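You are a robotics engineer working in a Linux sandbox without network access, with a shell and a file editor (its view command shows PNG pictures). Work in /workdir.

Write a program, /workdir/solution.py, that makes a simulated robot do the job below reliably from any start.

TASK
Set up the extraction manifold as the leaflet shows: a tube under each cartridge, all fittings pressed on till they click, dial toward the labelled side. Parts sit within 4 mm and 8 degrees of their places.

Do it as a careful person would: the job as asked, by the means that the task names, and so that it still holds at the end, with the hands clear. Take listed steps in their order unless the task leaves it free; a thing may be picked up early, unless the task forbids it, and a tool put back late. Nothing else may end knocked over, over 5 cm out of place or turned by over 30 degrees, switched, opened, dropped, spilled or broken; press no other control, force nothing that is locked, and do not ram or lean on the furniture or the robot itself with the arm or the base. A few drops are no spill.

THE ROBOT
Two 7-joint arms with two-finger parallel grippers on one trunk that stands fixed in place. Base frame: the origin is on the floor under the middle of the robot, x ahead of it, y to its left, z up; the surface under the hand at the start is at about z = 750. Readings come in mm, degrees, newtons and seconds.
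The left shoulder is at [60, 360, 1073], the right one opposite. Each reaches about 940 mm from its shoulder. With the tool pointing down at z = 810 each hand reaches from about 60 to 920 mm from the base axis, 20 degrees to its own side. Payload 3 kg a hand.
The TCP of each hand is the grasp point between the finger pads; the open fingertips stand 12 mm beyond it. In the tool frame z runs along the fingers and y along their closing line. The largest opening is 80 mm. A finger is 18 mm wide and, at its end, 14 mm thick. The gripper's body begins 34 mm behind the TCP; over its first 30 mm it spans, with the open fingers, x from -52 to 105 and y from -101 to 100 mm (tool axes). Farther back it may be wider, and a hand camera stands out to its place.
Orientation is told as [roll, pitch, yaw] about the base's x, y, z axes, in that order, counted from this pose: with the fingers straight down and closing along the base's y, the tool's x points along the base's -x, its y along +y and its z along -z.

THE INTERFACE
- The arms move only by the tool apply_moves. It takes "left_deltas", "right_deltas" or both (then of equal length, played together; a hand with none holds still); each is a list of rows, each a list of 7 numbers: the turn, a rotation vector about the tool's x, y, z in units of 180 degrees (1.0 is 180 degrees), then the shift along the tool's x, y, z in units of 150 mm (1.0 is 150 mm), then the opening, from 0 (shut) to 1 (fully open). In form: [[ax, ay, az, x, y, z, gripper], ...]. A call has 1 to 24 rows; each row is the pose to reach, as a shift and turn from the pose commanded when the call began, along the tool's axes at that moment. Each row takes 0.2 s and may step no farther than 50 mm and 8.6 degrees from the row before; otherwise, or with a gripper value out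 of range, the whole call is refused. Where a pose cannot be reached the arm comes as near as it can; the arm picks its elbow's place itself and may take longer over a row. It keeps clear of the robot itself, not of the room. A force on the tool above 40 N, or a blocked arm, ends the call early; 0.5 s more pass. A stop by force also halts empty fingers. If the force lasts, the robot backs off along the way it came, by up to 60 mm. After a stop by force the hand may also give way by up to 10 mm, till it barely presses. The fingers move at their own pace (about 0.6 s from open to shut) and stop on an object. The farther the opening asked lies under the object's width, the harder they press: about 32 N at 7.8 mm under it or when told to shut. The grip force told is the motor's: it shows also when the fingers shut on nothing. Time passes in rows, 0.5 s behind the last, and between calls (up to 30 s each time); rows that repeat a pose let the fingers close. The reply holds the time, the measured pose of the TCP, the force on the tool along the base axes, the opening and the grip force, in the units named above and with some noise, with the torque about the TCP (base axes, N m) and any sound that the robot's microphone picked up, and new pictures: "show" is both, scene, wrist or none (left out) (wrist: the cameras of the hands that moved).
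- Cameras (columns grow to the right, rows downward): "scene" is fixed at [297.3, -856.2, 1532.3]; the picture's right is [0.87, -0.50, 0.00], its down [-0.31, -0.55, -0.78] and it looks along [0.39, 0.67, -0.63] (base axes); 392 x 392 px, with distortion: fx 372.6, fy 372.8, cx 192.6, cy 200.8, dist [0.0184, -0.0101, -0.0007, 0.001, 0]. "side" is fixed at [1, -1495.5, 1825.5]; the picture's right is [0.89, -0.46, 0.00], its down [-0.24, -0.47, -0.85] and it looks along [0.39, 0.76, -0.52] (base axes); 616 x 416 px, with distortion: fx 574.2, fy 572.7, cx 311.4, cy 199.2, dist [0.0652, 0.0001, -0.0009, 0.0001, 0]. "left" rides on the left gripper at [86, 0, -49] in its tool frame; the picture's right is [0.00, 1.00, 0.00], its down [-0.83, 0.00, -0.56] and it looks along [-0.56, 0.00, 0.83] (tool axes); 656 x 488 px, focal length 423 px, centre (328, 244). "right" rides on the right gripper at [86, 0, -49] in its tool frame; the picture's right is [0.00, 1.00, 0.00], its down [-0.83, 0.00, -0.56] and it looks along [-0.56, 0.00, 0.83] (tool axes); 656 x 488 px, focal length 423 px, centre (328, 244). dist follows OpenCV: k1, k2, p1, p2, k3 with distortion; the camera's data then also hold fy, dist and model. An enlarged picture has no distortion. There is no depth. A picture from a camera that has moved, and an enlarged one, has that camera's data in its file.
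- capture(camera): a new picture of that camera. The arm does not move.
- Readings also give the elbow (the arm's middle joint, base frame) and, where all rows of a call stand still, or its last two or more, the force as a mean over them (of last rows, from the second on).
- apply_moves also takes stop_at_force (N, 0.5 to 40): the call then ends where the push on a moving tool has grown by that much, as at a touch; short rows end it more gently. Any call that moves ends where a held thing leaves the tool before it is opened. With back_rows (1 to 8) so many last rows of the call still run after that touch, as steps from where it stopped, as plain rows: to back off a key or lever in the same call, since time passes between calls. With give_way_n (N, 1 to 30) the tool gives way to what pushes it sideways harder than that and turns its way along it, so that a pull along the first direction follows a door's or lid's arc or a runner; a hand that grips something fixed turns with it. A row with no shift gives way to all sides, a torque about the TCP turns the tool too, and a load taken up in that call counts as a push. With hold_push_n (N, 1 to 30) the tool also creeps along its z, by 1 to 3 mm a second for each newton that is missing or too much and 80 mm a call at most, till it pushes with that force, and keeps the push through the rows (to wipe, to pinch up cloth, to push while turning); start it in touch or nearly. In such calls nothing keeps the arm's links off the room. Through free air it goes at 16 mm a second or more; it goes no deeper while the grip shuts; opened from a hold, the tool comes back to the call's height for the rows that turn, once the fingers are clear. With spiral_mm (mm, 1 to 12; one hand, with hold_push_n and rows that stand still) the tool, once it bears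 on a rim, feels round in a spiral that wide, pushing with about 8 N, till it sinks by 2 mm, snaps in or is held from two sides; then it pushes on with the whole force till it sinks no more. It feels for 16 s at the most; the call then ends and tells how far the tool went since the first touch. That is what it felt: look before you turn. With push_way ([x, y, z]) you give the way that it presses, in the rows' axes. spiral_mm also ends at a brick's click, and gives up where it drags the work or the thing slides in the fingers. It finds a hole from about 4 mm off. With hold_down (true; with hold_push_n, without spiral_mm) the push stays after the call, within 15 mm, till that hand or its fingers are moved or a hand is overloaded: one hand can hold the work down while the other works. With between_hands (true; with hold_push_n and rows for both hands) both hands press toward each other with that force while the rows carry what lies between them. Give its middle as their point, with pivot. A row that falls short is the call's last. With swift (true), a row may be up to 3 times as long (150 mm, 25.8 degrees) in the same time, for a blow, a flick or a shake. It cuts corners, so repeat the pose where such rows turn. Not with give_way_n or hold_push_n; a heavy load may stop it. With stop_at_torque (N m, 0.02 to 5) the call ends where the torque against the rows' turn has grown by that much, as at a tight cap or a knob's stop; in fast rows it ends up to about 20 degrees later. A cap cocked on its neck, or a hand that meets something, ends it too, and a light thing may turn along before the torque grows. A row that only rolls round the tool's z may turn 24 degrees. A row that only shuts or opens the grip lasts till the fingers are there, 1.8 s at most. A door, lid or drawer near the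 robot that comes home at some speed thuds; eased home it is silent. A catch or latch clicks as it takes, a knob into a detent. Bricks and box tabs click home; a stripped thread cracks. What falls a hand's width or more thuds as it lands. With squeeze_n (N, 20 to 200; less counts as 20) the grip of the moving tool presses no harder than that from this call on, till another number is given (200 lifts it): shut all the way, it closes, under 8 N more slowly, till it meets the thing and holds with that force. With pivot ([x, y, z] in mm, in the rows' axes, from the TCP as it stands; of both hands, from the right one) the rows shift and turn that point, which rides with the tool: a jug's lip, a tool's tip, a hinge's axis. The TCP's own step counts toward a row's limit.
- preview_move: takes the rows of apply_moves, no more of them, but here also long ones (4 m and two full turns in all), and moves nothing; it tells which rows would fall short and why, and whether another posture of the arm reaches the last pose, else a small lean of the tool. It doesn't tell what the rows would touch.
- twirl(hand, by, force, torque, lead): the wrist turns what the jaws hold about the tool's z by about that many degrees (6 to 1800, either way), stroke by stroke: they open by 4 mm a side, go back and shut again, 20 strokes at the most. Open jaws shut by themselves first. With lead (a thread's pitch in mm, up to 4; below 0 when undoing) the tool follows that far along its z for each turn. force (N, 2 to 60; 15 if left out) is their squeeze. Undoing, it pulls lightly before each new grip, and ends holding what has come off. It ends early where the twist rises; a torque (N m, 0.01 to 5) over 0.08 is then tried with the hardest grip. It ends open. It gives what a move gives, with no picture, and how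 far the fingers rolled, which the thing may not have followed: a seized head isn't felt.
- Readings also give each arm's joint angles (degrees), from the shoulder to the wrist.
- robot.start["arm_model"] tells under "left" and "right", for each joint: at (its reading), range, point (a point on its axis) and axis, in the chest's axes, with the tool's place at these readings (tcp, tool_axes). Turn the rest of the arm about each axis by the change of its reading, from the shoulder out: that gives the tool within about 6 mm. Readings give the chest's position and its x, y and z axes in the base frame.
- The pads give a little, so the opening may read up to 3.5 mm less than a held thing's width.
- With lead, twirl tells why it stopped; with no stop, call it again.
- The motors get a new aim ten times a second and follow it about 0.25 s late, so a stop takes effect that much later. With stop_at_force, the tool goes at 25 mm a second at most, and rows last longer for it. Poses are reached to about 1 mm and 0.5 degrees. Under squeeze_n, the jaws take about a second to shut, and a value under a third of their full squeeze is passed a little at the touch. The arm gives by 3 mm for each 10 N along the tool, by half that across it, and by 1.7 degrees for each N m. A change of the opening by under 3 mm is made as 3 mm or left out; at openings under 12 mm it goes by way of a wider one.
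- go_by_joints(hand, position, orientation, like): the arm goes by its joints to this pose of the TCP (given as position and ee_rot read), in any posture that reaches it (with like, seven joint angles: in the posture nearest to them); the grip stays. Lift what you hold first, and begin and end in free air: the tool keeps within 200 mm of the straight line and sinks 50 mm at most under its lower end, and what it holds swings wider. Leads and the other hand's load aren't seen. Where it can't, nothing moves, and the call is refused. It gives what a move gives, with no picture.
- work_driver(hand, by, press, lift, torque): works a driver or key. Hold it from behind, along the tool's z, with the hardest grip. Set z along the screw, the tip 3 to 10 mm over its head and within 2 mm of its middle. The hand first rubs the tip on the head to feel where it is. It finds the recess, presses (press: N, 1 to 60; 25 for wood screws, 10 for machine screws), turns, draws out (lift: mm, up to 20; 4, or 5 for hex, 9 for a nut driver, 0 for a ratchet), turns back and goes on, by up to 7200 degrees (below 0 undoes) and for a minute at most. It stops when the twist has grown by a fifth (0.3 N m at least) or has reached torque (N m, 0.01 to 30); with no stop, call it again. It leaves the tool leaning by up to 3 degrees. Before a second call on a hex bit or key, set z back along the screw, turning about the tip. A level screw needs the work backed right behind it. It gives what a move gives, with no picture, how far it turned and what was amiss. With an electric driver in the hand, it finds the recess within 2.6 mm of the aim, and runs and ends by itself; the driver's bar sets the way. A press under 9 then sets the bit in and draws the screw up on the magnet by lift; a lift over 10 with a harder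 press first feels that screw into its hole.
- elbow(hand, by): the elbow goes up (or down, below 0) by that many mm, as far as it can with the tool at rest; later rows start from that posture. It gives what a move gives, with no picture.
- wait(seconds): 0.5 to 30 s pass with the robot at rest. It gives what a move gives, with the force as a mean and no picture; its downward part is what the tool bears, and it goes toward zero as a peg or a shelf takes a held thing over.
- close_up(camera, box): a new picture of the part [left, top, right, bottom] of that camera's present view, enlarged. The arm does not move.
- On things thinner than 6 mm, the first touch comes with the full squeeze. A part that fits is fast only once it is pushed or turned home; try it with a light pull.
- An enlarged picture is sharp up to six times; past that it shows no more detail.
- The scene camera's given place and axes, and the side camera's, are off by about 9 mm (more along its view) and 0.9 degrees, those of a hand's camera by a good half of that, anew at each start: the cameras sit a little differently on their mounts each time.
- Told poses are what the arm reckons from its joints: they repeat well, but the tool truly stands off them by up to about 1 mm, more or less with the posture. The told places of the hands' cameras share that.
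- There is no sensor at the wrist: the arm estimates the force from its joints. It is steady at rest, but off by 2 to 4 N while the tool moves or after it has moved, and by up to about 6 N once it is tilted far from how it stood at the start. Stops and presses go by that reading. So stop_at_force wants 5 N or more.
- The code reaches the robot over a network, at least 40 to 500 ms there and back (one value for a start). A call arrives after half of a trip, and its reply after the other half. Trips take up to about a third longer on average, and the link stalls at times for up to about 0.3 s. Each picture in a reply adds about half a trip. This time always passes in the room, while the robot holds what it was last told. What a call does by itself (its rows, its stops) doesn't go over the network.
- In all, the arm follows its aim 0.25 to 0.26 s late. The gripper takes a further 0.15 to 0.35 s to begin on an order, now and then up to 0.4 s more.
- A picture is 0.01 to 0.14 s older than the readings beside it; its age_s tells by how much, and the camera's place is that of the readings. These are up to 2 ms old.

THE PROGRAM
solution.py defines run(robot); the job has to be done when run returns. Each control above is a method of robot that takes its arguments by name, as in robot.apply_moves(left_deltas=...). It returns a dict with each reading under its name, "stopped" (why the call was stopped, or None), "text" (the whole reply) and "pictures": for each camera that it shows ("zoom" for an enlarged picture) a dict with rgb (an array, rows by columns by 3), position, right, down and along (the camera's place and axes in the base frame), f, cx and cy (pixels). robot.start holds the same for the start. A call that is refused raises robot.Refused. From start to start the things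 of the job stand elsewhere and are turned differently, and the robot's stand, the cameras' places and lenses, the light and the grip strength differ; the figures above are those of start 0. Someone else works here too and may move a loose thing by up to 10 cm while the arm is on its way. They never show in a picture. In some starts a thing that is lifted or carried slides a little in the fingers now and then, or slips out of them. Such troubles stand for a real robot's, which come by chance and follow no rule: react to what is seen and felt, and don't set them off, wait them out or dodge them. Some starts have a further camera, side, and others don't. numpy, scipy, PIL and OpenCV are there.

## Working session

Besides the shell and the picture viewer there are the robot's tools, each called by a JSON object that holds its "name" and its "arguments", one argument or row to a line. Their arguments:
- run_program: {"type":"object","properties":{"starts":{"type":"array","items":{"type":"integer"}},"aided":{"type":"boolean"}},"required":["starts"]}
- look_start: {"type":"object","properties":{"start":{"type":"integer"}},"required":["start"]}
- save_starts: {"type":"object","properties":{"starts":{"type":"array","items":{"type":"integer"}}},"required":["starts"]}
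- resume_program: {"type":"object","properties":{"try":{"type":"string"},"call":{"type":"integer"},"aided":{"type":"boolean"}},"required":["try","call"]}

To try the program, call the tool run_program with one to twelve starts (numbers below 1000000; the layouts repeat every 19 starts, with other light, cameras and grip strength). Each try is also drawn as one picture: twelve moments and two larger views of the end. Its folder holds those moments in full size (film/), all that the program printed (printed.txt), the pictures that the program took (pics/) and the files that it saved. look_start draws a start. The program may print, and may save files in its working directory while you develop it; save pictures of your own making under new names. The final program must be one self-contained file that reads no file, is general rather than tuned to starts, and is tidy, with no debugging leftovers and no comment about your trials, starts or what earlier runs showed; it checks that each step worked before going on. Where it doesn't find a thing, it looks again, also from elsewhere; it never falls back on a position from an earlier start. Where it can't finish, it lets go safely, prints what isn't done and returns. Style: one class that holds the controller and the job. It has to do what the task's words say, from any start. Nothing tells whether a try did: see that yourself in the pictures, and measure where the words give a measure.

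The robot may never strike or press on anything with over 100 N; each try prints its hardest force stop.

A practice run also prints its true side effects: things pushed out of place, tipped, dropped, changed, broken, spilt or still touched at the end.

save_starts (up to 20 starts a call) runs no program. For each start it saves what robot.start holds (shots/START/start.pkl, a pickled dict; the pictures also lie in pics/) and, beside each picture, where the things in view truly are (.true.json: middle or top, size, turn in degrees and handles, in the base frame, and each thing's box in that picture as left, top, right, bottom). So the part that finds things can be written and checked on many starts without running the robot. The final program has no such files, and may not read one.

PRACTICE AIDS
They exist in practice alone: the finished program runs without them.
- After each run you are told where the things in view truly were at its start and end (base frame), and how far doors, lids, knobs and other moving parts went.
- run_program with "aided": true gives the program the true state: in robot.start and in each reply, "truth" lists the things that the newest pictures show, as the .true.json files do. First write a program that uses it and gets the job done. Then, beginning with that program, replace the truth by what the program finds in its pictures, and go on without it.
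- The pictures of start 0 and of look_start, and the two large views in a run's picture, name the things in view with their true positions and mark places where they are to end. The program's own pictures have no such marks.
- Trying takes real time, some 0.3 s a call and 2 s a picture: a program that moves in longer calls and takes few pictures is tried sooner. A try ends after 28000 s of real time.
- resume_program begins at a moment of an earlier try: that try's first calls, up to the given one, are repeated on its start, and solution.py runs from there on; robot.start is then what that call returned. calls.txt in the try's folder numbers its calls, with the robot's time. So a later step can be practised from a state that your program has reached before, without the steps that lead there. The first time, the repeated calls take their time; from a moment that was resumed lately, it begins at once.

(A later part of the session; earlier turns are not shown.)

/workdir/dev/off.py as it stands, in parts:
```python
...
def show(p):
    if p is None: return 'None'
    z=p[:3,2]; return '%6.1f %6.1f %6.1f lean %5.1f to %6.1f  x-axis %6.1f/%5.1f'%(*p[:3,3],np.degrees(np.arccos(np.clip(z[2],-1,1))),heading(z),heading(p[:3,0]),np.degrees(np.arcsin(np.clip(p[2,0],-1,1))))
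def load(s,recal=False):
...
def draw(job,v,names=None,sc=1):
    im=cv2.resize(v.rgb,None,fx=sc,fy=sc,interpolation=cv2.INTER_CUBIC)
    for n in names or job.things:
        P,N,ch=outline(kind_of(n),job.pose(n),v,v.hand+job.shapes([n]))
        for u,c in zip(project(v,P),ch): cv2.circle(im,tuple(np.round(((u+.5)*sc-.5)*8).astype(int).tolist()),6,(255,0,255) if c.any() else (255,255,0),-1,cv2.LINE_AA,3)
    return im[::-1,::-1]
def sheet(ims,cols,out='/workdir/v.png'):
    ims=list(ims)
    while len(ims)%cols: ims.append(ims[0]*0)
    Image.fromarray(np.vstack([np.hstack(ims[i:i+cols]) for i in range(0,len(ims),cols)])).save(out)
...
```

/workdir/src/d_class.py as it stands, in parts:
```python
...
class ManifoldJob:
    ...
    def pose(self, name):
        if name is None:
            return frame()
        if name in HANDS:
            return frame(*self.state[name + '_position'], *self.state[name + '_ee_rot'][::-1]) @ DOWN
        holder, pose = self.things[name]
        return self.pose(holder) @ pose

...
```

```bash
cd /workdir && cat src/d_class.py src/e_find.py src/f_plan.py dev/x_survey.py
```

```text
# ---------------------------------------------------------------- the job

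# Where the cameras look from and at, left hand and right hand together.
OVERVIEWS = ((((380, 150, 1170), (600, 150)), ((380, -420, 1170), (620, -420))),
             (((520, 400, 1110), (590, 130)), ((520, -190, 1110), (600, -450))),
             (((560, 110, 1130), (600, 110)), ((560, -310, 1130), (600, -310))),
             (((520, -60, 1110), (590, 160)), ((500, -600, 1110), (590, -330))),
             (((400, 90, 1000), (540, 90)), ((390, -280, 1000), (560, -280))))
PARKING = {'left': frame(330, 480, 1100) @ DOWN, 'right': frame(330, -520, 1100) @ DOWN}

NEEDED = {'tube': 5, 'cartridge': 5, 'stopcock': 5, 'plug': 1, 'gauge': 1}
STANDING = {'rack': [frame(z=BENCH, yaw=yaw) for yaw in range(-30, 31, 3)],
            'tank': [frame(z=BENCH, yaw=yaw) for yaw in range(-45, 46, 3)],
            'lid': [frame(z=BENCH + 4, yaw=yaw) for yaw in range(0, 360, 6)],
            'carrier': [frame(z=BENCH + 4, yaw=yaw) for yaw in range(-90, 90, 6)]}
LYING = {'stopcock': [frame(z=6, pitch=90) @ frame(yaw=spin) for spin in (107, -107)],
         'cartridge': [frame(z=7.25, pitch=87.55)], 'plug': [frame(z=6, pitch=90)], 'tube': [frame(z=8, pitch=90)],
         'gauge': [frame(z=9, pitch=90) @ frame(yaw=spin) for spin in (0, 180)]}

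# How far a fit may shift a thing (x, y, z) and turn it (about x, y, z), and the shares of its edges that it must meet.
UPRIGHT = np.array([20, 20, 0.3, 0.1, 0.1, 10])
SEATED = np.array([2, 2, 0.5, 2, 2, 20])
LOOSE = np.array([10, 10, 1, 3, 3, 20])
SEEN, SURE = 0.3, 0.48

# The leaflet's steps: what goes on or into what, its seat there, and how far under the mouth that seat lies.
# A number stands for the thing that was placed in that step.
STEPS = [('carrier', 'tank', frame(z=5), 117),
         *(('tube', 'carrier', frame(y=y, z=4), 59) for y in PLACES[:5]),
         ('lid', 'tank', frame(z=113), 9),
         *(('stopcock', 'lid', frame(y=y, z=20), 8) for y in PLACES[:5]),
         ('plug', 'lid', frame(y=PLACES[5], z=20), 8),
         *(('cartridge', step, frame(z=29), 8) for step in range(7, 12)),
         ('gauge', 'lid', frame(37, z=21), 10)]
RACK_DEPTH = {'stopcock': 9.2, 'plug': 9.2, 'cartridge': 29.5, 'tube': 40, 'gauge': 10}


def kind_of(name):
    return name.rstrip(' 0123456789')


class ManifoldJob:
    """Drives the robot, keeps track of where things are, and builds up the manifold."""

    def __init__(self, robot):
        self.robot, self.state = robot, robot.start
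        self.arms = {hand: self.read_arm(robot.start['arm_model'][hand]) for hand in HANDS}
        self.opening = dict.fromkeys(HANDS, 80.0)
        self.mount = dict.fromkeys(HANDS, frame())
        self.white = {}
        self.things = {}  # name: (what holds it, its pose there)
        self.placed = []
        self.working = 'right'
        self.shifts = collections.Counter()

    # ---- what is where

    def read_arm(self, model):
        chest, tool = frame(*self.state['chest position']), frame(*model['tcp'])
        chest[:3, :3], tool[:3, :3] = (Rotation.from_matrix(np.transpose(axes)).as_matrix()
                                       for axes in (self.state['chest axes'], model['tool_axes']))
        low, high = np.transpose(model['range']) + [[4], [-4]]
        low[3] = 45  # an elbow any straighter gains no reach
        return SimpleNamespace(chest=chest, tool=tool, point=np.array(model['point']), axis=unit(np.array(model['axis'])),
                               at=np.array(model['at']), low=low, high=high)

    def joints(self, hand):
        return np.array(self.state[hand + '_joint angles'], float)

    def pose(self, name):
        if name is None:
            return frame()
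        if name in HANDS:
            return frame(*self.state[name + '_position'], *self.state[name + '_ee_rot'][::-1]) @ DOWN
        holder, pose = self.things[name]
        return self.pose(holder) @ pose

    def note(self, name, pose, holder=None):
        self.things[name] = holder, inv(self.pose(holder)) @ pose

    def held_by(self, holder):
        return [name for name, (other, _) in self.things.items() if other == holder]

    def shapes(self, without=()):
        return [solid for name in self.things if name not in without
                for solid in moved(self.pose(name), SHAPES[kind_of(name)])]

    def obstacles(self, without=()):
        keep_out = moved(self.pose('rack') if 'rack' in self.things else frame(500, z=BENCH), KEEP_OUT)
        return stack(self.shapes(without) + keep_out)

    # ---- moving

    def play(self, paths, **options):
        """Takes each hand through its tool poses; tells why it stopped, if it did."""
        starts = {hand: self.pose(hand) for hand in paths}
        length = max(map(len, paths.values()))
        for first in range(0, length, 24):
            rows = {}
            for hand, path in paths.items():
                part = [path[min(k, len(path) - 1)] for k in range(first, min(first + 24, length))]
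                steps = [untwist(inv(starts[hand]) @ pose) for pose in part]
                rows[hand + '_deltas'] = [np.r_[step[3:] / 180, step[:3] / 150, self.opening[hand] / 80].tolist()
                                          for step in steps]
                starts[hand] = part[-1]
            self.state = self.robot.apply_moves(**rows, **options)
            if self.state['stopped']:
                break
        return self.state['stopped']

    def move(self, hand, goal, pace=30, **options):
        return self.play({hand: glide(self.pose(hand), goal, pace, 6)}, **options)

    def set_jaws(self, hand, opening):
        self.opening[hand] = opening
        self.play({hand: [self.pose(hand)]})
        return self.state[hand + '_opening']

    def swing(self, hand, goal, posture):
        """Goes to the goal by the joints, which also sets the arm's posture."""
        yaw, pitch, roll = Rotation.from_matrix((goal @ DOWN)[:3, :3]).as_euler('ZYX', degrees=True)
        self.state = self.robot.go_by_joints(hand=hand, position=goal[:3, 3].tolist(),
                                             orientation=[roll, pitch, yaw], like=posture.tolist())
        return self.state['stopped']

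    def body(self, hand):
        """Balls that cover the hand and what it holds, in the tool frame."""
        loads = [cover(moved(self.things[name][1], SHAPES[kind_of(name)]), 12) for name in self.held_by(hand)]
        return loads + hand_balls(round(max(self.opening[hand], self.state[hand + '_opening'])))

    def overhead(self, hand, tool, posture, height):
        """The tool pose taken up to a height, drawn toward the shoulder as far as the reach asks, and its posture."""
        arm = self.arms[hand]
        inward = unit(carry(arm.chest, arm.point[0])[:2] - tool[:2, 3])
        tools = np.array([frame(*inward * pull, max(0, height - tool[2, 3])) @ tool
                          for pull in (0, 15, 30, 50, 80, 120, -40, -80)])
        joints, reached = postures(arm, tools, [posture] * len(tools))
        return tools[reached.argmax()], joints[reached.argmax()]

    def way(self, hand, start, goal, posture):
        """Tool poses and postures that lead from over the start to over the goal, as low as is clear of all things."""
        body, solids = self.body(hand), self.obstacles(self.held_by(hand))
        for height in np.arange(min(start[2, 3], goal[2, 3]), 1230, 25):
            up, first = self.overhead(hand, start, self.joints(hand), height)
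            over, last = self.overhead(hand, goal, posture, height)
            length = gap(up, over)[0] + 2.5 * np.abs(last - first).max()
            places, _, tools = chain(self.arms[hand], np.linspace(first, last, int(length / 25) + 2))
            if all(room_at(tool, at, body, solids, 18) >= 18 for tool, at in zip(tools, places)):
                break
        return up, over, first, last

    def travel(self, hand, goal, lift=0):
        """Goes straight up by `lift`, then over everything to the goal."""
        arm, now = self.arms[hand], self.pose(hand)
        (posture,), _ = postures(arm, goal[None])
        start = raised(now, lift)
        up, over, first, last = self.way(hand, start, goal, posture)
        rise = (glide(now, start, 30, 6) if lift else []) + glide(start, up, 60, 12) + [up]
        if abs(last[2] - first[2]) < 25 and abs(last[4] - first[4]) < 35:
            rows = int(max(gap(up, over)[0] / 55, np.abs(last - first).max() / 11)) + 1
            shares = np.arange(1, rows + 1) / rows
            across = list(chain(arm, first + np.outer(shares ** 2 * (3 - 2 * shares), last - first))[2][:-1])
            stop = self.play({hand: rise + across + [over, over] + glide(over, goal, 45, 12)}, swift=True)
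        else:
            stop = (self.play({hand: rise}, swift=True) or self.swing(hand, over, last)
                    or self.move(hand, goal, 45))
        if not stop and np.any(np.greater(gap(self.pose(hand), goal), (8, 3))):
            stop = self.move(hand, raised(self.pose(hand), 50)) or self.swing(hand, over, last) or self.move(hand, goal)
        if stop:
            raise RuntimeError(f'the {hand} arm was stopped on its way: {stop}')

    def park(self, hand):
        if gap(self.pose(hand), PARKING[hand])[0] > 20:
            self.travel(hand, PARKING[hand])

    # ---- seeing

    def look(self, hand, points=None):
        """A picture from the hand's camera; with points, enlarged to the part that holds them."""
        if points is None:
            picture = self.robot.capture(camera=hand)['pictures'][hand]
        else:
            whole = SimpleNamespace(pose=self.pose(hand) @ CAMERA @ self.mount[hand], focal=422.9, centre=SIZE / 2)
            pixels = np.clip(project(whole, points), 0, SIZE)
            half = SIZE / 2 * np.clip(((np.ptp(pixels, axis=0) + 44) / SIZE).max(), 1 / 6, 1)
            middle = np.clip((pixels.min(0) + pixels.max(0)) / 2, half, SIZE - half)
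            picture = self.robot.close_up(camera=hand, box=np.r_[middle - half, middle + half].tolist())['pictures']['zoom']
        told = frame(*picture['position'])
        told[:3, :3] = Rotation.from_matrix(np.c_[picture['right'], picture['down'], picture['along']]).as_matrix()
        rgb = np.ascontiguousarray(picture['rgb'])
        white = self.white.setdefault(hand, np.median(rgb.reshape(-1, 3), 0) + 1)
        return SimpleNamespace(rgb=rgb, image=balanced(rgb, white), told=told, pose=told @ self.mount[hand],
                               focal=picture['f'], centre=np.array([picture['cx'], picture['cy']]) - 0.5,
                               hand=moved(self.pose(hand), hand_shape(self.state[hand + '_opening'])))

    def overview(self):
        """Both hands go round the bench; gives each one's views."""
        views = {hand: [] for hand in HANDS}
        for stations in OVERVIEWS:
            self.play({hand: glide(self.pose(hand), looking(eye, (*target, BENCH)), 90, 20)
                       for hand, (eye, target) in zip(HANDS, stations)}, swift=True)
            for hand in HANDS:
                views[hand].append(self.look(hand))
        return views

    def refit(self, name, views, slack, reaches=(4, 2, 1, 0.6)):
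        """Fits a known thing anew; tells whether it was seen."""
        pose, score = fit(kind_of(name), self.pose(name), views, self.shapes([name]), slack, reaches)
        if score >= SEEN:
            self.note(name, pose, self.things[name][0])
        return score >= SEEN

    def add(self, kind, pose, holder=None):
        names = (kind if kind not in RACK_SEATS else f'{kind} {number}' for number in itertools.count(1))
        self.note(next(name for name in names if name not in self.things), pose, holder)

    def count(self, kind):
        return sum(kind_of(name) == kind for name in self.things)

    def within_work(self, pose):
        """Whether a place is on the part of the bench that the job takes up."""
        if 'rack' not in self.things:
            return 250 < pose[0, 3] < 1000 and abs(pose[1, 3]) < 800
        x, y, _ = carry(inv(self.pose('rack')), pose[:3, 3])
        return -170 < x < 215 and -850 < y < 380

    def accounted_for(self, view, pixel, colour):
        """Whether a known thing, or the hand, shows that colour there."""
        solids = stack(view.hand + self.shapes())
        rays = at_height(view, pixel + 3 * np.array([[0, 0], [1, 0], [-1, 0], [0, 1], [0, -1]]), BENCH)
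        met, _ = cast(solids, view.pose[:3, 3], rays)
        return (solids.colour[met[met >= 0]] == colour).any()

    def guesses(self, kind, views, stances):
        """Patches of the kind's colour, the likeliest first, each with the poses that would explain it."""
        marks, guesses = (stances @ SHAPES[kind][0][2])[:, :3, 3], []
        for view in views:
            for pixel, area in spots(view, NAMES[SHAPES[kind][0][0]]):
                poses = stances.copy()
                poses[:, :3, 3] += at_height(view, pixel, marks[:, 2:]) - marks
                share = area / mark_areas(kind, poses, view)
                alike = likeness(kind, poses, view) * (share > 0.25) * (share < 1.5)
                if alike.max() > 0.25 and self.within_work(poses[alike.argmax()]):
                    guesses.append((alike.max(), view, pixel, poses[np.argsort(-alike)[:4]]))
        return [guess[1:] for guess in sorted(guesses, key=lambda guess: -guess[0])]

    def find(self, kind, number, views, stances, slack):
        """Adds things of a kind until there are that many: clear fits at once, fair ones if none is better."""
        def take(pose, score, least):
            vacant = room_around(pose @ SHAPES[kind][0][2], np.zeros((1, 4)), self.obstacles(), 3) >= 3
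            if score >= least and self.count(kind) < number and vacant:
                self.log('found', kind, pose, score)
                self.add(kind, pose)

        shape, fits = 'filled rack' if kind == 'rack' else kind, []
        for view, pixel, poses in self.guesses(shape, views, np.array(stances)) if self.count(kind) < number else ():
            if self.count(kind) >= number or len(fits) > 3 + 3 * number:
                break
            if not self.accounted_for(view, pixel, SHAPES[shape][0][0]):
                pose, score = best_fit(shape, poses, [view], self.shapes(), slack, (7, 5, 3, 2))
                if score > 0.8 * SEEN:
                    fits.append(best_fit(shape, twins(shape, pose), views, self.shapes(), slack, (5, 3, 1.5)))
                    take(*fits[-1], SURE)
        for pose, score in sorted(fits, key=lambda each: -each[1]):
            take(pose, score, SEEN)

    def find_all(self, views):
        """Finds what is not yet known, and takes what lies loose as unknown."""
        for name in self.held_by(None) + self.held_by('rack'):
            if kind_of(name) in RACK_SEATS:
                del self.things[name]
        for kind, stances in STANDING.items():
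            self.find(kind, 1, views, stances, UPRIGHT)
        for kind, seats in RACK_SEATS.items():
            for seat in seats if 'rack' in self.things else ():
                spins = range(0, 360, 45) if kind == 'stopcock' else (0,)
                poses = np.array([self.pose('rack') @ seat @ frame(yaw=spin) for spin in spins])
                if max(likeness(kind, poses, view).max() for view in views) > 0.15:
                    pose, score = best_fit(kind, poses, views, self.shapes(), SEATED, (3, 2))
                    self.log('seated', kind, pose, score)
                    if score >= SEEN:
                        self.add(kind, pose, 'rack')
        for kind, number in NEEDED.items():
            stances = [frame(z=BENCH, yaw=yaw) @ stance for yaw in range(0, 360, 15) for stance in LYING[kind]]
            self.find(kind, number, views, stances, LOOSE)

    # ---- planning

    def feasible(self, hand, tools, costs, openings, solids, lift):
        """Yields those tool poses that the open hand can come to and rise from, the likeliest first.

        Each comes as its index, its cost, and that cost with the want of room round the hand added.
        """
        arm = self.arms[hand]
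        joints, reached = postures(arm, tools)
        for nearby in (tools @ frame(z=-60), raised(tools, lift + 15)) if reached.any() else ():
            reached[reached] &= postures(arm, nearby[reached], joints[reached])[1] if reached.any() else False
        costs, places = np.where(reached, costs + strain(arm, joints), np.inf), chain(arm, joints)[0]
        for k in np.argsort(costs)[:np.isfinite(costs).sum()]:
            room, back = 9, -tools[k, :3, 2]
            for shift in (0 * back, 20 * back, 60 * back, (0, 0, 15), (0, 0, lift + 15)):
                if room >= 2.5:
                    room = room_at(frame(*shift) @ tools[k], places[k] + shift, hand_balls(openings[k]), solids, room)
            if room >= 2.5:
                yield k, costs[k], costs[k] + ((9 - room) / 6.5) ** 2

    def transfer(self, name, start, host, seats, depth, costs=0):
        """The best hand and grip that take a thing from `start` to one of the seats on the host, if any do."""
        kind, solids, best = kind_of(name), self.obstacles([name]), None
        goals, costs = self.pose(host) @ np.array(seats), np.broadcast_to(costs, len(seats))
        ways = standing_grips(kind) if upright(start) else lying_grips(kind, start, upright(goals[0]))
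        lift = RACK_DEPTH.get(kind, 10) if upright(start) else 10
        for hand in HANDS:
            found = self.feasible(hand, np.array([start @ way.take for way in ways]), np.array([way.cost for way in ways]),
                                  [way.opening for way in ways], solids, lift)
            usable = {}
            for k, _, cost in sorted(found, key=lambda each: each[2]):
                alike = ways[k].held[2] if kind in ROUND else ways[k].held  # a round thing can be turned as need be
                usable.setdefault((alike.round(2) + 0).tobytes(), (ways[k], cost + 0.2 * (hand != self.working)))
            pairs = list(itertools.product(list(usable.values())[:1000 // len(goals) + 3], range(len(goals))))
            if not pairs:
                continue
            found = self.feasible(hand, np.array([goals[goal] @ way.held for (way, _), goal in pairs]),
                                  np.array([cost + costs[goal] for (_, cost), goal in pairs]),
                                  [way.width + PLAY for (way, _), _ in pairs], solids, depth)
            for tried, (k, least, cost) in enumerate(found):
                if best and least + tried / 100 >= best.cost:
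                    break
                if not best or cost < best.cost:
                    (way, _), goal = pairs[k]
                    best = SimpleNamespace(name=name, hand=hand, grip=way, host=host, seat=seats[goal],
                                           depth=depth, lift=lift, cost=cost)
        return best

    def to_seat(self, name, start, step):
        """The move that does a step of the leaflet."""
        kind, host, seat, depth = step
        spins = range(0, 360, 15) if kind in ROUND else (0, 180) if kind == 'carrier' else (0,)
        if upright(start):
            return self.transfer(name, start, host, [seat @ frame(yaw=spin) for spin in spins], depth)

    def to_rack(self, name, start, toward):
        """The move that stands a thing in a free hole of the rack, as near to a point as may be."""
        kind, rack = kind_of(name), self.pose('rack')
        taken = [self.things[other][1][:2, 3] for other in self.held_by('rack')]
        farthest = norm(start[:2, 3] - toward) - 20 if upright(start) else np.inf
        seats = [seat @ frame(yaw=spin) for seat in RACK_SEATS.get(kind, ()) for spin in range(0, 360, 15)
                 if all(norm(seat[:2, 3] - place) > 12 for place in taken) and norm((rack @ seat)[:2, 3] - toward) < farthest]
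        if seats:
            costs = [norm((rack @ seat)[:2, 3] - toward) / 50 for seat in seats]
            return self.transfer(name, start, 'rack', seats, RACK_DEPTH[kind], costs)

    def turned(self, name, start, step):
        """The move that turns a thing in its hole, so that it can be taken as the step needs it."""
        if self.things[name][0] == 'rack' and kind_of(name) not in ROUND:
            hole = min(RACK_SEATS[kind_of(name)], key=lambda seat: gap(self.pose('rack') @ seat, start)[0])
            seats = np.array([hole @ frame(yaw=spin) for spin in range(0, 360, 30)])
            costs = np.array([getattr(self.to_seat(name, self.pose('rack') @ seat, step), 'cost', np.inf) for seat in seats])
            return self.transfer(name, start, 'rack', seats, RACK_DEPTH[kind_of(name)], costs)

    def to_bench(self, name, start, toward):
        """The move that lays a lying thing down elsewhere, where it can be taken for standing up."""
        kind, solids, rack = kind_of(name), self.obstacles([name]), self.pose('rack')
        if upright(start):
            return None
        flat = min((frame(yaw=heading(start[:3, 2])) @ stance for stance in LYING[kind]), key=lambda pose: gap(pose, start)[1])
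        if kind in ROUND:
            flat = flat @ frame(yaw=heading((inv(flat) @ start)[:3, 0]))
        flat[:2, 3] -= (flat @ SHAPES[kind][0][2])[:2, 3]
        body, way = cover(SHAPES[kind], 10, -1), lying_grips(kind, raised(flat, BENCH), True)[0]
        spots = (frame(-80, y, 0, yaw) @ flat for y in range(-270, 300, 45) for yaw in range(0, 360, 30))
        seats = np.array([seat for seat in spots if room_around(rack @ seat, body, solids, 25) >= 25]).reshape(-1, 4, 4)
        costs = np.full(len(seats), np.inf)
        for hand in HANDS if len(seats) else ():
            for k, _, cost in self.feasible(hand, rack @ seats @ way.take, np.abs(seats[:, 1, 3]) / 500,
                                            [way.opening] * len(seats), solids, 10):
                costs[k] = min(costs[k], cost)
        if np.isfinite(costs).any():
            return self.transfer(name, start, 'rack', seats[np.isfinite(costs)], 0, costs[np.isfinite(costs)])

    def plan(self, step):
        """The next move toward a step: the step itself, a stop on the way, or clearing a neighbour away."""
        kind, host, seat, _ = step
        toward = (self.pose(host) @ seat)[:2, 3]
        free = sorted((name for name in self.things if name not in self.placed + ['rack', 'tank']),
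                      key=lambda name: norm(self.pose(name)[:2, 3] - toward))
        wanted = [name for name in free if kind_of(name) == kind]
        nearby = [name for name in free if name not in wanted and kind_of(name) in RACK_SEATS and not upright(self.pose(name))
                  and any(gap(self.pose(name), self.pose(other))[0] < 200 for other in wanted)]
        for names, how, aim in ((wanted, self.to_seat, step), (wanted, self.to_rack, toward), (wanted, self.turned, step),
                                (wanted, self.to_bench, toward), (nearby, self.to_rack, toward), (nearby, self.to_bench, toward)):
            for name in names:
                move = how(name, self.pose(name), aim) if self.shifts[name, how] < 2 or how != self.to_bench else None
                if move:
                    self.shifts[name, how] += 1
                    return move
        raise RuntimeError(f'no {kind} can be reached' if wanted else f'no {kind} is to be seen')

import pickle
def run(robot):
    job = ManifoldJob(robot)
    views = job.overview()
    for vs in views.values():
        for v in vs: del v.image
    pickle.dump((views, {k: v for k, v in robot.start.items() if k != 'pictures'}, {k: v for k, v in job.state.items() if k != 'pictures'}), open('survey.pkl', 'wb'))
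```

```bash
cd /workdir && cat dev/off.py t21.py t22.py t11.py t18.py; head -60 truth_all.txt; ls runs | tail -5; ls runs/010_start12 runs/010_start12/*| head -40
```

```text
import pickle,time,sys,glob,json,os,re
from PIL import Image
import numpy as np
np.set_printoptions(suppress=True,precision=2,linewidth=200)
exec(''.join(open(f).read() for f in sorted(glob.glob('/workdir/src/*.py'))))
def show(p):
    if p is None: return 'None'
    z=p[:3,2]; return '%6.1f %6.1f %6.1f lean %5.1f to %6.1f  x-axis %6.1f/%5.1f'%(*p[:3,3],np.degrees(np.arccos(np.clip(z[2],-1,1))),heading(z),heading(p[:3,0]),np.degrees(np.arcsin(np.clip(p[2,0],-1,1))))
def load(s,recal=False):
    views,st,last,m=pickle.load(open(f'/workdir/dev/sv{s}.pkl','rb'))
    job=ManifoldJob(SimpleNamespace(start=st)); job.state=last
    for h in HANDS:
        job.white[h]=np.median(views[h][0].rgb.reshape(-1,3),0)+1
        for v in views[h]: v.image=balanced(v.rgb,job.white[h])
        if recal: m[h]=camera_mount(views[h])
        job.mount[h]=m[h]
    if recal:
        pickle.dump(({h:[SimpleNamespace(**{k:x for k,x in vars(v).items() if k not in('image','tints','classes')}) for v in views[h]] for h in HANDS},st,last,m),open(f'/workdir/dev/sv{s}.pkl','wb'))
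    return job,[v for p in zip(views['left'],views['right']) for v in p]
def draw(job,v,names=None,sc=1):
    im=cv2.resize(v.rgb,None,fx=sc,fy=sc,interpolation=cv2.INTER_CUBIC)
    for n in names or job.things:
        P,N,ch=outline(kind_of(n),job.pose(n),v,v.hand+job.shapes([n]))
        for u,c in zip(project(v,P),ch): cv2.circle(im,tuple(np.round(((u+.5)*sc-.5)*8).astype(int).tolist()),6,(255,0,255) if c.any() else (255,255,0),-1,cv2.LINE_AA,3)
    return im[::-1,::-1]
def sheet(ims,cols,out='/workdir/v.png'):
    ims=list(ims)
    while len(ims)%cols: ims.append(ims[0]*0)
    Image.fromarray(np.vstack([np.hstack(ims[i:i+cols]) for i in range(0,len(ims),cols)])).save(out)
def truth(s):
    return [t for t in json.load(open(f'/workdir/shots/{s%19}/pics/000_scene.true.json'))['things']]
def detail(kind,pose,v,others,reach=1,size=(490,365),pad=12):
    P,N,ch=outline(kind,pose,v,v.hand+others)
    if not len(P): return np.zeros((size[1],size[0],3),np.uint8)
    sh,cl,px=edge_shifts(v,P,N,ch,reach)
    U=project(v,P); U2=project(v,P+sh[:,None]*N)
    lo,hi=U.min(0)-pad,U.max(0)+pad; sc=min(size[0]/(hi-lo)[0],size[1]/(hi-lo)[1]); o=(lo+hi)/2-np.array(size)/2/sc
    im=cv2.warpAffine(v.rgb,np.array([[sc,0,-o[0]*sc],[0,sc,-o[1]*sc]]),size,flags=cv2.INTER_CUBIC)
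    for u,u2,c,k in zip(U,U2,cl,ch):
        col=(0,255,0) if c>0.3 else (255,255,0) if c>0.1 else (255,0,0)
        a,b=[tuple(np.round((w-o)*sc*8).astype(int).tolist()) for w in (u,u2)]
        cv2.line(im,a,b,col,1,cv2.LINE_AA,3); cv2.circle(im,a,12 if k.any() else 6,col,-1,cv2.LINE_AA,3)
    return np.ascontiguousarray(im[::-1,::-1])
KN={'glass manifold tank':('tank',(0,11.5,61)),'white tube carrier':('carrier',(0,0,51)),'white manifold lid':('lid',(0,0,21)),'amber test tube':('tube',(0,0,50)),'blue stopcock':('stopcock',(-4,0,18.5)),'green sorbent cartridge':('cartridge',(0,0,38.2))}
exec(open('/workdir/dev/off.py').read())
def tl(T):
    y,p,r=Rotation.from_matrix((T@DOWN)[:3,:3]).as_euler('ZYX',degrees=True); return '%.0f/%.0f'%(y,p)+('r%.0f'%r if abs(r)>8 else '')
for s in map(int,sys.argv[1:]):
    job=ManifoldJob(SimpleNamespace(start=pickle.load(open(f'dev/sv{s}.pkl','rb'))[1])); job.things=pickle.load(open(f'dev/th{s}.pkl','rb'))
    out=[]; t0=time.time()
    while len(job.placed)<len(STEPS) and len(out)<60:
        kind,host,seat,depth=STEPS[len(job.placed)]
        if isinstance(host,int): host=job.placed[host]
        try: m=job.plan((kind,host,seat,depth))
        except RuntimeError as e:
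            left=[n for n in job.things if kind_of(n)==kind and n not in job.placed]
            out.append('FAIL '+str(e)+' '+show(inv(job.pose('rack'))@job.pose(left[0])))
            job.things[left[0]]=(host,seat); job.placed.append(left[0]); continue
        a=job.pose(m.name)@m.grip.take; job.things[m.name]=(m.host,m.seat); b=job.pose(m.name)@m.grip.held; job.working=m.hand
        fin=m.host!='rack'
        if fin: job.placed.append(m.name)
        if 'V' in os.environ: print(out[-1:],round(time.time()-t0,1),flush=True)
        out.append('%s%s %s %s>%s%s %.1f'%(m.name[:2],m.name[-1] if m.name[-1].isdigit() else '',m.hand[0].upper(),tl(a),tl(b),'' if fin else ' @%.0f,%.0f'%tuple(m.seat[:2,3]),m.cost))
    print(s,'rack x %.0f'%job.pose('rack')[0,3],'n',len(out),'t %.0f'%(time.time()-t0),' | '.join(out if len(sys.argv)<4 else [o for o in out if 'FAIL' in o or 'ga' in o]))
exec(open('/workdir/dev/off.py').read())
def tl(T):
    y,p,r=Rotation.from_matrix((T@DOWN)[:3,:3]).as_euler('ZYX',degrees=True); return '%.0f/%.0f'%(y,p)
def why(job,name,tool,opening):
    o=[]
    for h in HANDS:
        j,r=postures(job.arms[h],tool[None]); o.append('%s%d'%(h[0],r[0]))
    for gi,g in enumerate(hand_balls(opening)):
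        for n in job.things:
            if n==name: continue
            r=room_around(tool,g,stack(moved(job.pose(n),SHAPES[kind_of(n)])),9)
            rb=room_around(tool,g,stack(moved(frame(5000),SHAPES['plug'])),9)
            if r<4 and r<rb: o.append('g%d:%s %.1f'%(gi,n,r))
        if rb<4: o.append('g%d:bench %.1f'%(gi,rb))
    return tl(tool)+' '+' '.join(o)
def mk(s):
    job=ManifoldJob(SimpleNamespace(start=pickle.load(open(f'dev/sv{s}.pkl','rb'))[1])); job.things=pickle.load(open(f'dev/th{s}.pkl','rb')); return job
if __name__=='__main__':
  job=mk(0)
  n=min([n for n in job.things if 'stop' in n],key=lambda n:abs(job.pose(n)[1,3]-177))
  for w in grips('stopcock',job.pose(n),False)[-6:]: print(why(job,n,job.pose(n)@w.take,w.opening))
  p=job.pose('rack')@frame(-77,-17,0,100)@LYING['plug'][0]
  for w in grips('plug',p,True): print(why(job,'plug 1',p@w.take,w.opening),'|',why(job,'plug 1',job.pose('rack')@RACK_SEATS['plug'][0]@frame(yaw=0)@w.held,22),'|',why(job,'plug 1',job.pose('rack')@RACK_SEATS['plug'][0]@frame(yaw=180)@w.held,22))
  g=job.pose('gauge 1')
  for w in grips('gauge',g,True): print(why(job,'gauge 1',g@w.take,52))
exec(open('/workdir/dev/off.py').read())
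verbose=len(sys.argv)==2
for s in map(int,sys.argv[1:]):
    job,V=load(s,"RECAL" in os.environ); L=[]
    ManifoldJob.log=lambda self,a,k,p,sc: (L.append((a,k,sc)),verbose and print(a,k,show(p),round(sc,2)))
    t0=time.time(); job.find_all(V); 
    print(s,'t',round(time.time()-t0,1),{k:job.count(k) for k in NEEDED},' '.join('%s%s:%.2f'%('*'*(a=='seated'),k[:4],sc) for a,k,sc in L if sc>0.1))
    pickle.dump(job.things,open(f'dev/th{s}.pkl','wb'))
    if verbose: sheet([draw(job,v) for v in V[:6]],3)
exec(open('/workdir/dev/off.py').read())
for s in range(12,19):
    job=ManifoldJob(SimpleNamespace(start=pickle.load(open(f'dev/sv{s}.pkl','rb'))[1])); job.things=pickle.load(open(f'dev/th{s}.pkl','rb'))
    out=[]
    for t in truth(s):
        if t['name'] not in KN: out.append('?'+t['name']); continue
        k,c=KN[t['name']]
        P=[job.pose(n) for n in job.things if kind_of(n)==k]
        p=min(P,key=lambda p:norm(carry(p,c)-t['centre'])); e=carry(p,c)-t['centre']
        x='%s %.1f,%.1f,%.1f'%(k[:3],*e)
        if k in STANDING: x+='/%.1f'%((heading(p[:3,0])-90-t['yaw']+90)%180-90)
        elif t['tilt']>30: x+='/%.0f|%.0f'%((heading(p[:3,2])-t['yaw']+90)%180-90,np.degrees(np.arccos(p[2,2]))-t['tilt'])
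        if k!='tube' or norm(e)>2: out.append(x)
    print(s,' '.join(out))
== 0 [508.2, 195.9, 1070.7] [504.2, -218.0, 1101.7] [-0.0, 0.0, 1072.9] [1.0, -0.0002, 0.0] ['scene', 'right', 'left', 'side']
    glass manifold tank [772.0, -186.0, 811.0] [232.0, 96.0, 122.0] -94.0 0 [750.0, 872.0] 
    white tube carrier [681.0, -486.0, 805.0] [194.0, 79.0, 102.0] -93.0 0 [754.0, 856.0] 
    white manifold lid [796.0, -493.0, 775.0] [216.0, 101.0, 42.0] -93.0 0 [754.0, 796.0] 
    amber test tube [796.0, 194.0, 804.0] [16.0, 16.0, 100.0] -90.0 0 [754.0, 854.0] 
    amber test tube [796.0, 152.0, 804.0] [16.0, 16.0, 100.0] -90.0 0 [754.0, 854.0] 
    amber test tube [796.0, 110.0, 804.0] [16.0, 16.0, 100.0] -90.0 0 [754.0, 854.0] 
    amber test tube [796.0, 68.0, 804.0] [16.0, 16.0, 100.0] -90.0 0 [754.0, 854.0] 
    amber test tube [796.0, 26.0, 804.0] [16.0, 16.0, 100.0] -90.0 0 [754.0, 854.0] 
    blue stopcock [662.0, 274.0, 755.0] [12.0, 21.0, 37.0] 30.0 90 [747.0, 763.0] 
    green sorbent cartridge [587.0, -226.0, 759.0] [21.0, 21.0, 76.0] -54.0 87 [747.0, 771.0] 
    blue stopcock [595.0, 26.0, 755.0] [12.0, 21.0, 37.0] -19.0 90 [747.0, 763.0] 
    green sorbent cartridge [587.0, 83.0, 759.0] [21.0, 21.0, 76.0] -179.0 87 [747.0, 771.0] 
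    blue stopcock [622.0, 159.0, 755.0] [12.0, 21.0, 37.0] 12.0 90 [747.0, 763.0] 
    green sorbent cartridge [730.0, 110.0, 792.0] [21.0, 21.0, 76.0] -90.0 0 [754.0, 831.0] 
    blue stopcock [637.0, -125.0, 755.0] [12.0, 21.0, 37.0] 107.0 90 [747.0, 763.0] 
    green sorbent cartridge [730.0, 68.0, 792.0] [21.0, 21.0, 76.0] -90.0 0 [754.0, 831.0] 
== 1 [597.0, 24.3, 1131.6] [526.2, -407.0, 1045.2] [-0.2, -0.1, 1073.1] [1.0, 0.0, 0.0] ['scene', 'right', 'left', 'side']
    glass manifold tank [770.0, -300.0, 811.0] [232.0, 96.0, 122.0] -90.0 0 [750.0, 872.0] 
    white tube carrier [680.0, -619.0, 805.0] [194.0, 79.0, 102.0] -84.0 0 [754.0, 856.0] 
    white manifold lid [794.0, -607.0, 775.0] [216.0, 101.0, 42.0] -84.0 0 [754.0, 796.0] 
    amber test tube [796.0, 94.0, 804.0] [16.0, 16.0, 100.0] -90.0 0 [754.0, 854.0] 
    amber test tube [796.0, 52.0, 804.0] [16.0, 16.0, 100.0] -90.0 0 [754.0, 854.0] 
    amber test tube [796.0, 10.0, 804.0] [16.0, 16.0, 100.0] -90.0 0 [754.0, 854.0] 
    amber test tube [796.0, -32.0, 804.0] [16.0, 16.0, 100.0] -90.0 0 [754.0, 854.0] 
    amber test tube [796.0, -74.0, 804.0] [16.0, 16.0, 100.0] -90.0 0 [754.0, 854.0] 
    blue stopcock [776.0, -164.0, 755.0] [12.0, 21.0, 37.0] -29.0 90 [747.0, 763.0] 
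    green sorbent cartridge [589.0, 161.0, 759.0] [21.0, 21.0, 76.0] -40.0 87 [747.0, 771.0] 
    blue stopcock [600.0, 80.0, 755.0] [12.0, 21.0, 37.0] 15.0 90 [747.0, 763.0] 
    green sorbent cartridge [587.0, -7.0, 759.0] [21.0, 21.0, 76.0] -35.0 87 [747.0, 771.0] 
    blue stopcock [667.0, -304.0, 755.0] [12.0, 21.0, 37.0] 167.0 90 [747.0, 763.0] 
    green sorbent cartridge [730.0, 10.0, 792.0] [21.0, 21.0, 76.0] -90.0 0 [754.0, 831.0] 
    blue stopcock [686.0, 143.0, 755.0] [12.0, 21.0, 37.0] -101.0 90 [747.0, 763.0] 
    green sorbent cartridge [730.0, -32.0, 792.0] [21.0, 21.0, 76.0] -90.0 0 [754.0, 831.0] 
== 2 [503.2, 141.1, 1037.3] [528.8, -359.2, 1083.2] [0.0, -0.1, 1072.9] [1.0, 0.0, 0.0] ['scene', 'right', 'left', 'side']
    glass manifold tank [672.0, -225.0, 811.0] [232.0, 96.0, 122.0] -91.0 0 [750.0, 872.0] 
    white tube carrier [563.0, -502.0, 805.0] [194.0, 79.0, 102.0] -88.0 0 [754.0, 856.0] 
    white manifold lid [678.0, -498.0, 775.0] [216.0, 101.0, 42.0] -88.0 0 [754.0, 796.0] 
    amber test tube [696.0, 194.0, 804.0] [16.0, 16.0, 100.0] -90.0 0 [754.0, 854.0] 
    amber test tube [696.0, 152.0, 804.0] [16.0, 16.0, 100.0] -90.0 0 [754.0, 854.0] 
    amber test tube [696.0, 110.0, 804.0] [16.0, 16.0, 100.0] -90.0 0 [754.0, 854.0] 
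    amber test tube [696.0, 68.0, 804.0] [16.0, 16.0, 100.0] -90.0 0 [754.0, 854.0] 
    amber test tube [696.0, 26.0, 804.0] [16.0, 16.0, 100.0] -90.0 0 [754.0, 854.0] 
    blue stopcock [669.0, 250.0, 755.0] [12.0, 21.0, 37.0] 59.0 90 [747.0, 763.0] 
    green sorbent cartridge [481.0, -72.0, 759.0] [21.0, 21.0, 76.0] 6.0 87 [747.0, 771.0] 
    blue stopcock [494.0, 3.0, 755.0] [12.0, 21.0, 37.0] -118.0 90 [747.0, 763.0] 
    green sorbent cartridge [480.0, -117.0, 759.0] [21.0, 21.0, 76.0] 173.0 87 [747.0, 771.0] 
    blue stopcock [521.0, -301.0, 755.0] [12.0, 21.0, 37.0] -108.0 90 [747.0, 763.0] 
    green sorbent cartridge [630.0, 110.0, 792.0] [21.0, 21.0, 76.0] -90.0 0 [754.0, 831.0] 
    blue stopcock [459.0, 131.0, 755.0] [12.0, 21.0, 37.0] -175.0 90 [747.0, 763.0] 
    green sorbent cartridge [630.0, 68.0, 792.0] [21.0, 21.0, 76.0] -90.0 0 [754.0, 831.0] 
== 3 [491.5, 277.1, 1087.7] [531.2, -176.4, 1032.2] [-0.0, 0.1, 1073.0] [1.0, -0.0002, 0.0] ['scene', 'right', 'left', 'side']
    glass manifold tank [666.0, -155.0, 811.0] [232.0, 96.0, 122.0] -88.0 0 [750.0, 872.0] 
    white tube carrier [577.0, -438.0, 805.0] [194.0, 79.0, 102.0] -89.0 0 [754.0, 856.0] 
    white manifold lid [692.0, -437.0, 775.0] [216.0, 101.0, 42.0] -89.0 0 [754.0, 796.0] 
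    amber test tube [696.0, 244.0, 804.0] [16.0, 16.0, 100.0] -90.0 0 [754.0, 854.0] 
    amber test tube [696.0, 202.0, 804.0] [16.0, 16.0, 100.0] -90.0 0 [754.0, 854.0] 
    amber test tube [696.0, 160.0, 804.0] [16.0, 16.0, 100.0] -90.0 0 [754.0, 854.0] 
    amber test tube [696.0, 118.0, 804.0] [16.0, 16.0, 100.0] -90.0 0 [754.0, 854.0] 
    amber test tube [696.0, 76.0, 804.0] [16.0, 16.0, 100.0] -90.0 0 [754.0, 854.0] 
010_start14
010_start15
010_start16
010_start17
010_start18
runs/010_start12/calls.txt
runs/010_start12/film.png
runs/010_start12/printed.txt
runs/010_start12/solution.py
runs/010_start12/survey.pkl

runs/010_start12:
calls.txt
film
film.png
pics
printed.txt
solution.py
survey.pkl

runs/010_start12/film:
00_0s.png
01_0s.png
02_5s.png
03_5s.png
04_5s.png
05_5s.png
06_12s.png
07_12s.png
08_12s.png
09_12s.png
10_17s.png
11_17s.png

runs/010_start12/pics:
000_left.json
000_left.png
000_right.json
000_right.png
000_scene.json
000_scene.png
000_side.json
000_side.png
002_left.json
002_left.png
```

View /workdir/start0/pics/000_scene.png

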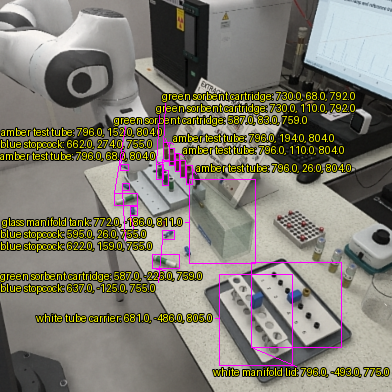

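```bash
cd /workdir && export OMP_NUM_THREADS=1 OPENBLAS_NUM_THREADS=1 && cat > t30.py <<'E'
exec(open('/workdir/dev/off.py').read())
s=int(sys.argv[1])
job,V=load(s); job.things=pickle.load(open(f'dev/th{s}.pkl','rb'))
sheet([draw(job,V[k]) for k in (4,5,8,9)],2)
for n in job.things: print(n,job.things[n][0],show(job.pose(n)))
E
python t30.py 4; for s in 2 3 4 5 6 7 9; do grep -A1 "== $s " truth_all.txt | tail -1; done; timeout 200 python t21.py 4
```

```text
rack None  461.8  -16.2  749.9 lean   0.0 to  120.1  x-axis    0.1/  0.0
tank None  566.7 -215.2  750.0 lean   0.0 to    8.3  x-axis    0.2/ -0.0
lid None  582.0 -531.8  754.0 lean   0.0 to  -66.8  x-axis   -3.2/ -0.0
carrier None  467.2 -525.4  754.1 lean   0.0 to -167.7  x-axis   -3.2/  0.0
cartridge 1 rack  530.2   25.9  753.8 lean   0.2 to  143.7  x-axis    0.1/  0.2
cartridge 2 rack  529.8   67.9  753.8 lean   0.1 to   10.9  x-axis    0.1/ -0.1
cartridge 3 rack  529.6  109.8  753.8 lean   0.2 to    0.6  x-axis    0.0/ -0.2
tube 1 rack  595.9   26.1  754.1 lean   0.1 to   37.3  x-axis    0.0/ -0.1
tube 2 rack  595.8   68.0  754.2 lean   0.0 to  118.9  x-axis    0.1/  0.0
tube 3 rack  595.9  110.1  754.0 lean   0.1 to  -94.1  x-axis    0.0/  0.0
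tube 4 rack  596.2  152.4  754.0 lean   0.4 to -133.0  x-axis   -0.1/  0.3
tube 5 rack  595.5  194.1  754.0 lean   0.3 to  -70.5  x-axis    0.2/ -0.1
gauge 1 rack  596.3  -14.0  783.8 lean   0.5 to  137.3  x-axis   -0.9/  0.4
cartridge 4 None  408.6  217.3  757.6 lean  88.1 to   27.2  x-axis   24.6/-88.1
cartridge 5 None  402.4   96.5  758.8 lean  89.0 to -149.5  x-axis -168.7/-88.9
stopcock 1 None  389.8  158.3  756.2 lean  91.1 to -134.7  x-axis  135.7/ 17.5
stopcock 2 None  409.6 -315.6  757.2 lean  93.1 to  102.7  x-axis   13.6/ 17.1
stopcock 3 None  377.1   41.6  756.7 lean  92.6 to  -76.8  x-axis -166.0/ 17.0
stopcock 4 None  409.3  -56.6  756.0 lean  90.2 to  -71.6  x-axis -161.5/ 16.8
stopcock 5 None  479.9 -110.0  754.7 lean  87.2 to   75.3  x-axis  -15.6/ 17.1
plug 1 None  551.6  272.3  755.5 lean  89.6 to  120.6  x-axis  137.8/-89.5
    glass manifold tank [672.0, -225.0, 811.0] [232.0, 96.0, 122.0] -91.0 0 [750.0, 872.0] 
    glass manifold tank [666.0, -155.0, 811.0] [232.0, 96.0, 122.0] -88.0 0 [750.0, 872.0] 
    glass manifold tank [566.0, -205.0, 811.0] [232.0, 96.0, 122.0] -90.0 0 [750.0, 872.0] 
    glass manifold tank [617.0, -87.0, 811.0] [232.0, 96.0, 122.0] -94.0 0 [750.0, 872.0] 
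    glass manifold tank [623.0, -220.0, 811.0] [232.0, 96.0, 122.0] -94.0 0 [750.0, 872.0] 
    glass manifold tank [720.0, -273.0, 811.0] [232.0, 96.0, 122.0] -90.0 0 [750.0, 872.0] 
    glass manifold tank [668.0, -291.0, 811.0] [232.0, 96.0, 122.0] -93.0 0 [750.0, 872.0] 
4 rack x 462 n 31 t 20 ca R -3/-0>0/0 0.2 | tu1 R 75/0>90/0 0.5 | tu2 R 90/0>90/0 0.5 | tu3 R 90/-0>90/0 0.5 | tu4 R 90/-0>90/0 0.5 | tu5 R 90/-0>90/0 0.5 | li R -3/0>0/0 0.2 | st2 R 103/52>17/-41 @0,42 6.3 | st2 R 30/-0>120/-0 0.2 | st1 L -135/50>-72/-41 @0,168 8.7 | st1 L -60/-0>120/-0 0.5 | st5 L -15/-20>136/-20 @-64,-119 3.2 | st5 L -135/50>-13/-40 @0,0 5.6 | st5 L -180/0>-60/0 0.4 | st4 L -72/-0>-102/-0 @-75,-23 0.5 | st4 L -102/50>-13/-40 @0,0 6.4 | st4 L -180/0>-60/0 0.5 | st3 L -77/-0>-107/-3 @-73,-23 0.6 | st3 L -107/50>-13/-40 @0,0 7.0 | st3 R 0/-0>120/-0 0.5 | pl1 L 121/52>-15/-38 @0,0 9.1 | pl1 R 30/-0>75/0 0.8 | ca1 R 135/0>75/0 0.1 | ca2 R 90/0>75/0 0.2 | ca3 R 135/-0>75/0 0.1 | ca5 L -150/52>-90/-37 @68,42 6.7 | ca5 R 135/0>60/0 0.3 | ca4 R 67/-0>87/-0 @-83,-9 2.9 | ca4 R 87/50>15/-38 @68,42 6.7 | ca4 R 135/0>75/0 0.1 | ga1 R -5/15r-16>-4/15r-16 1.0
```

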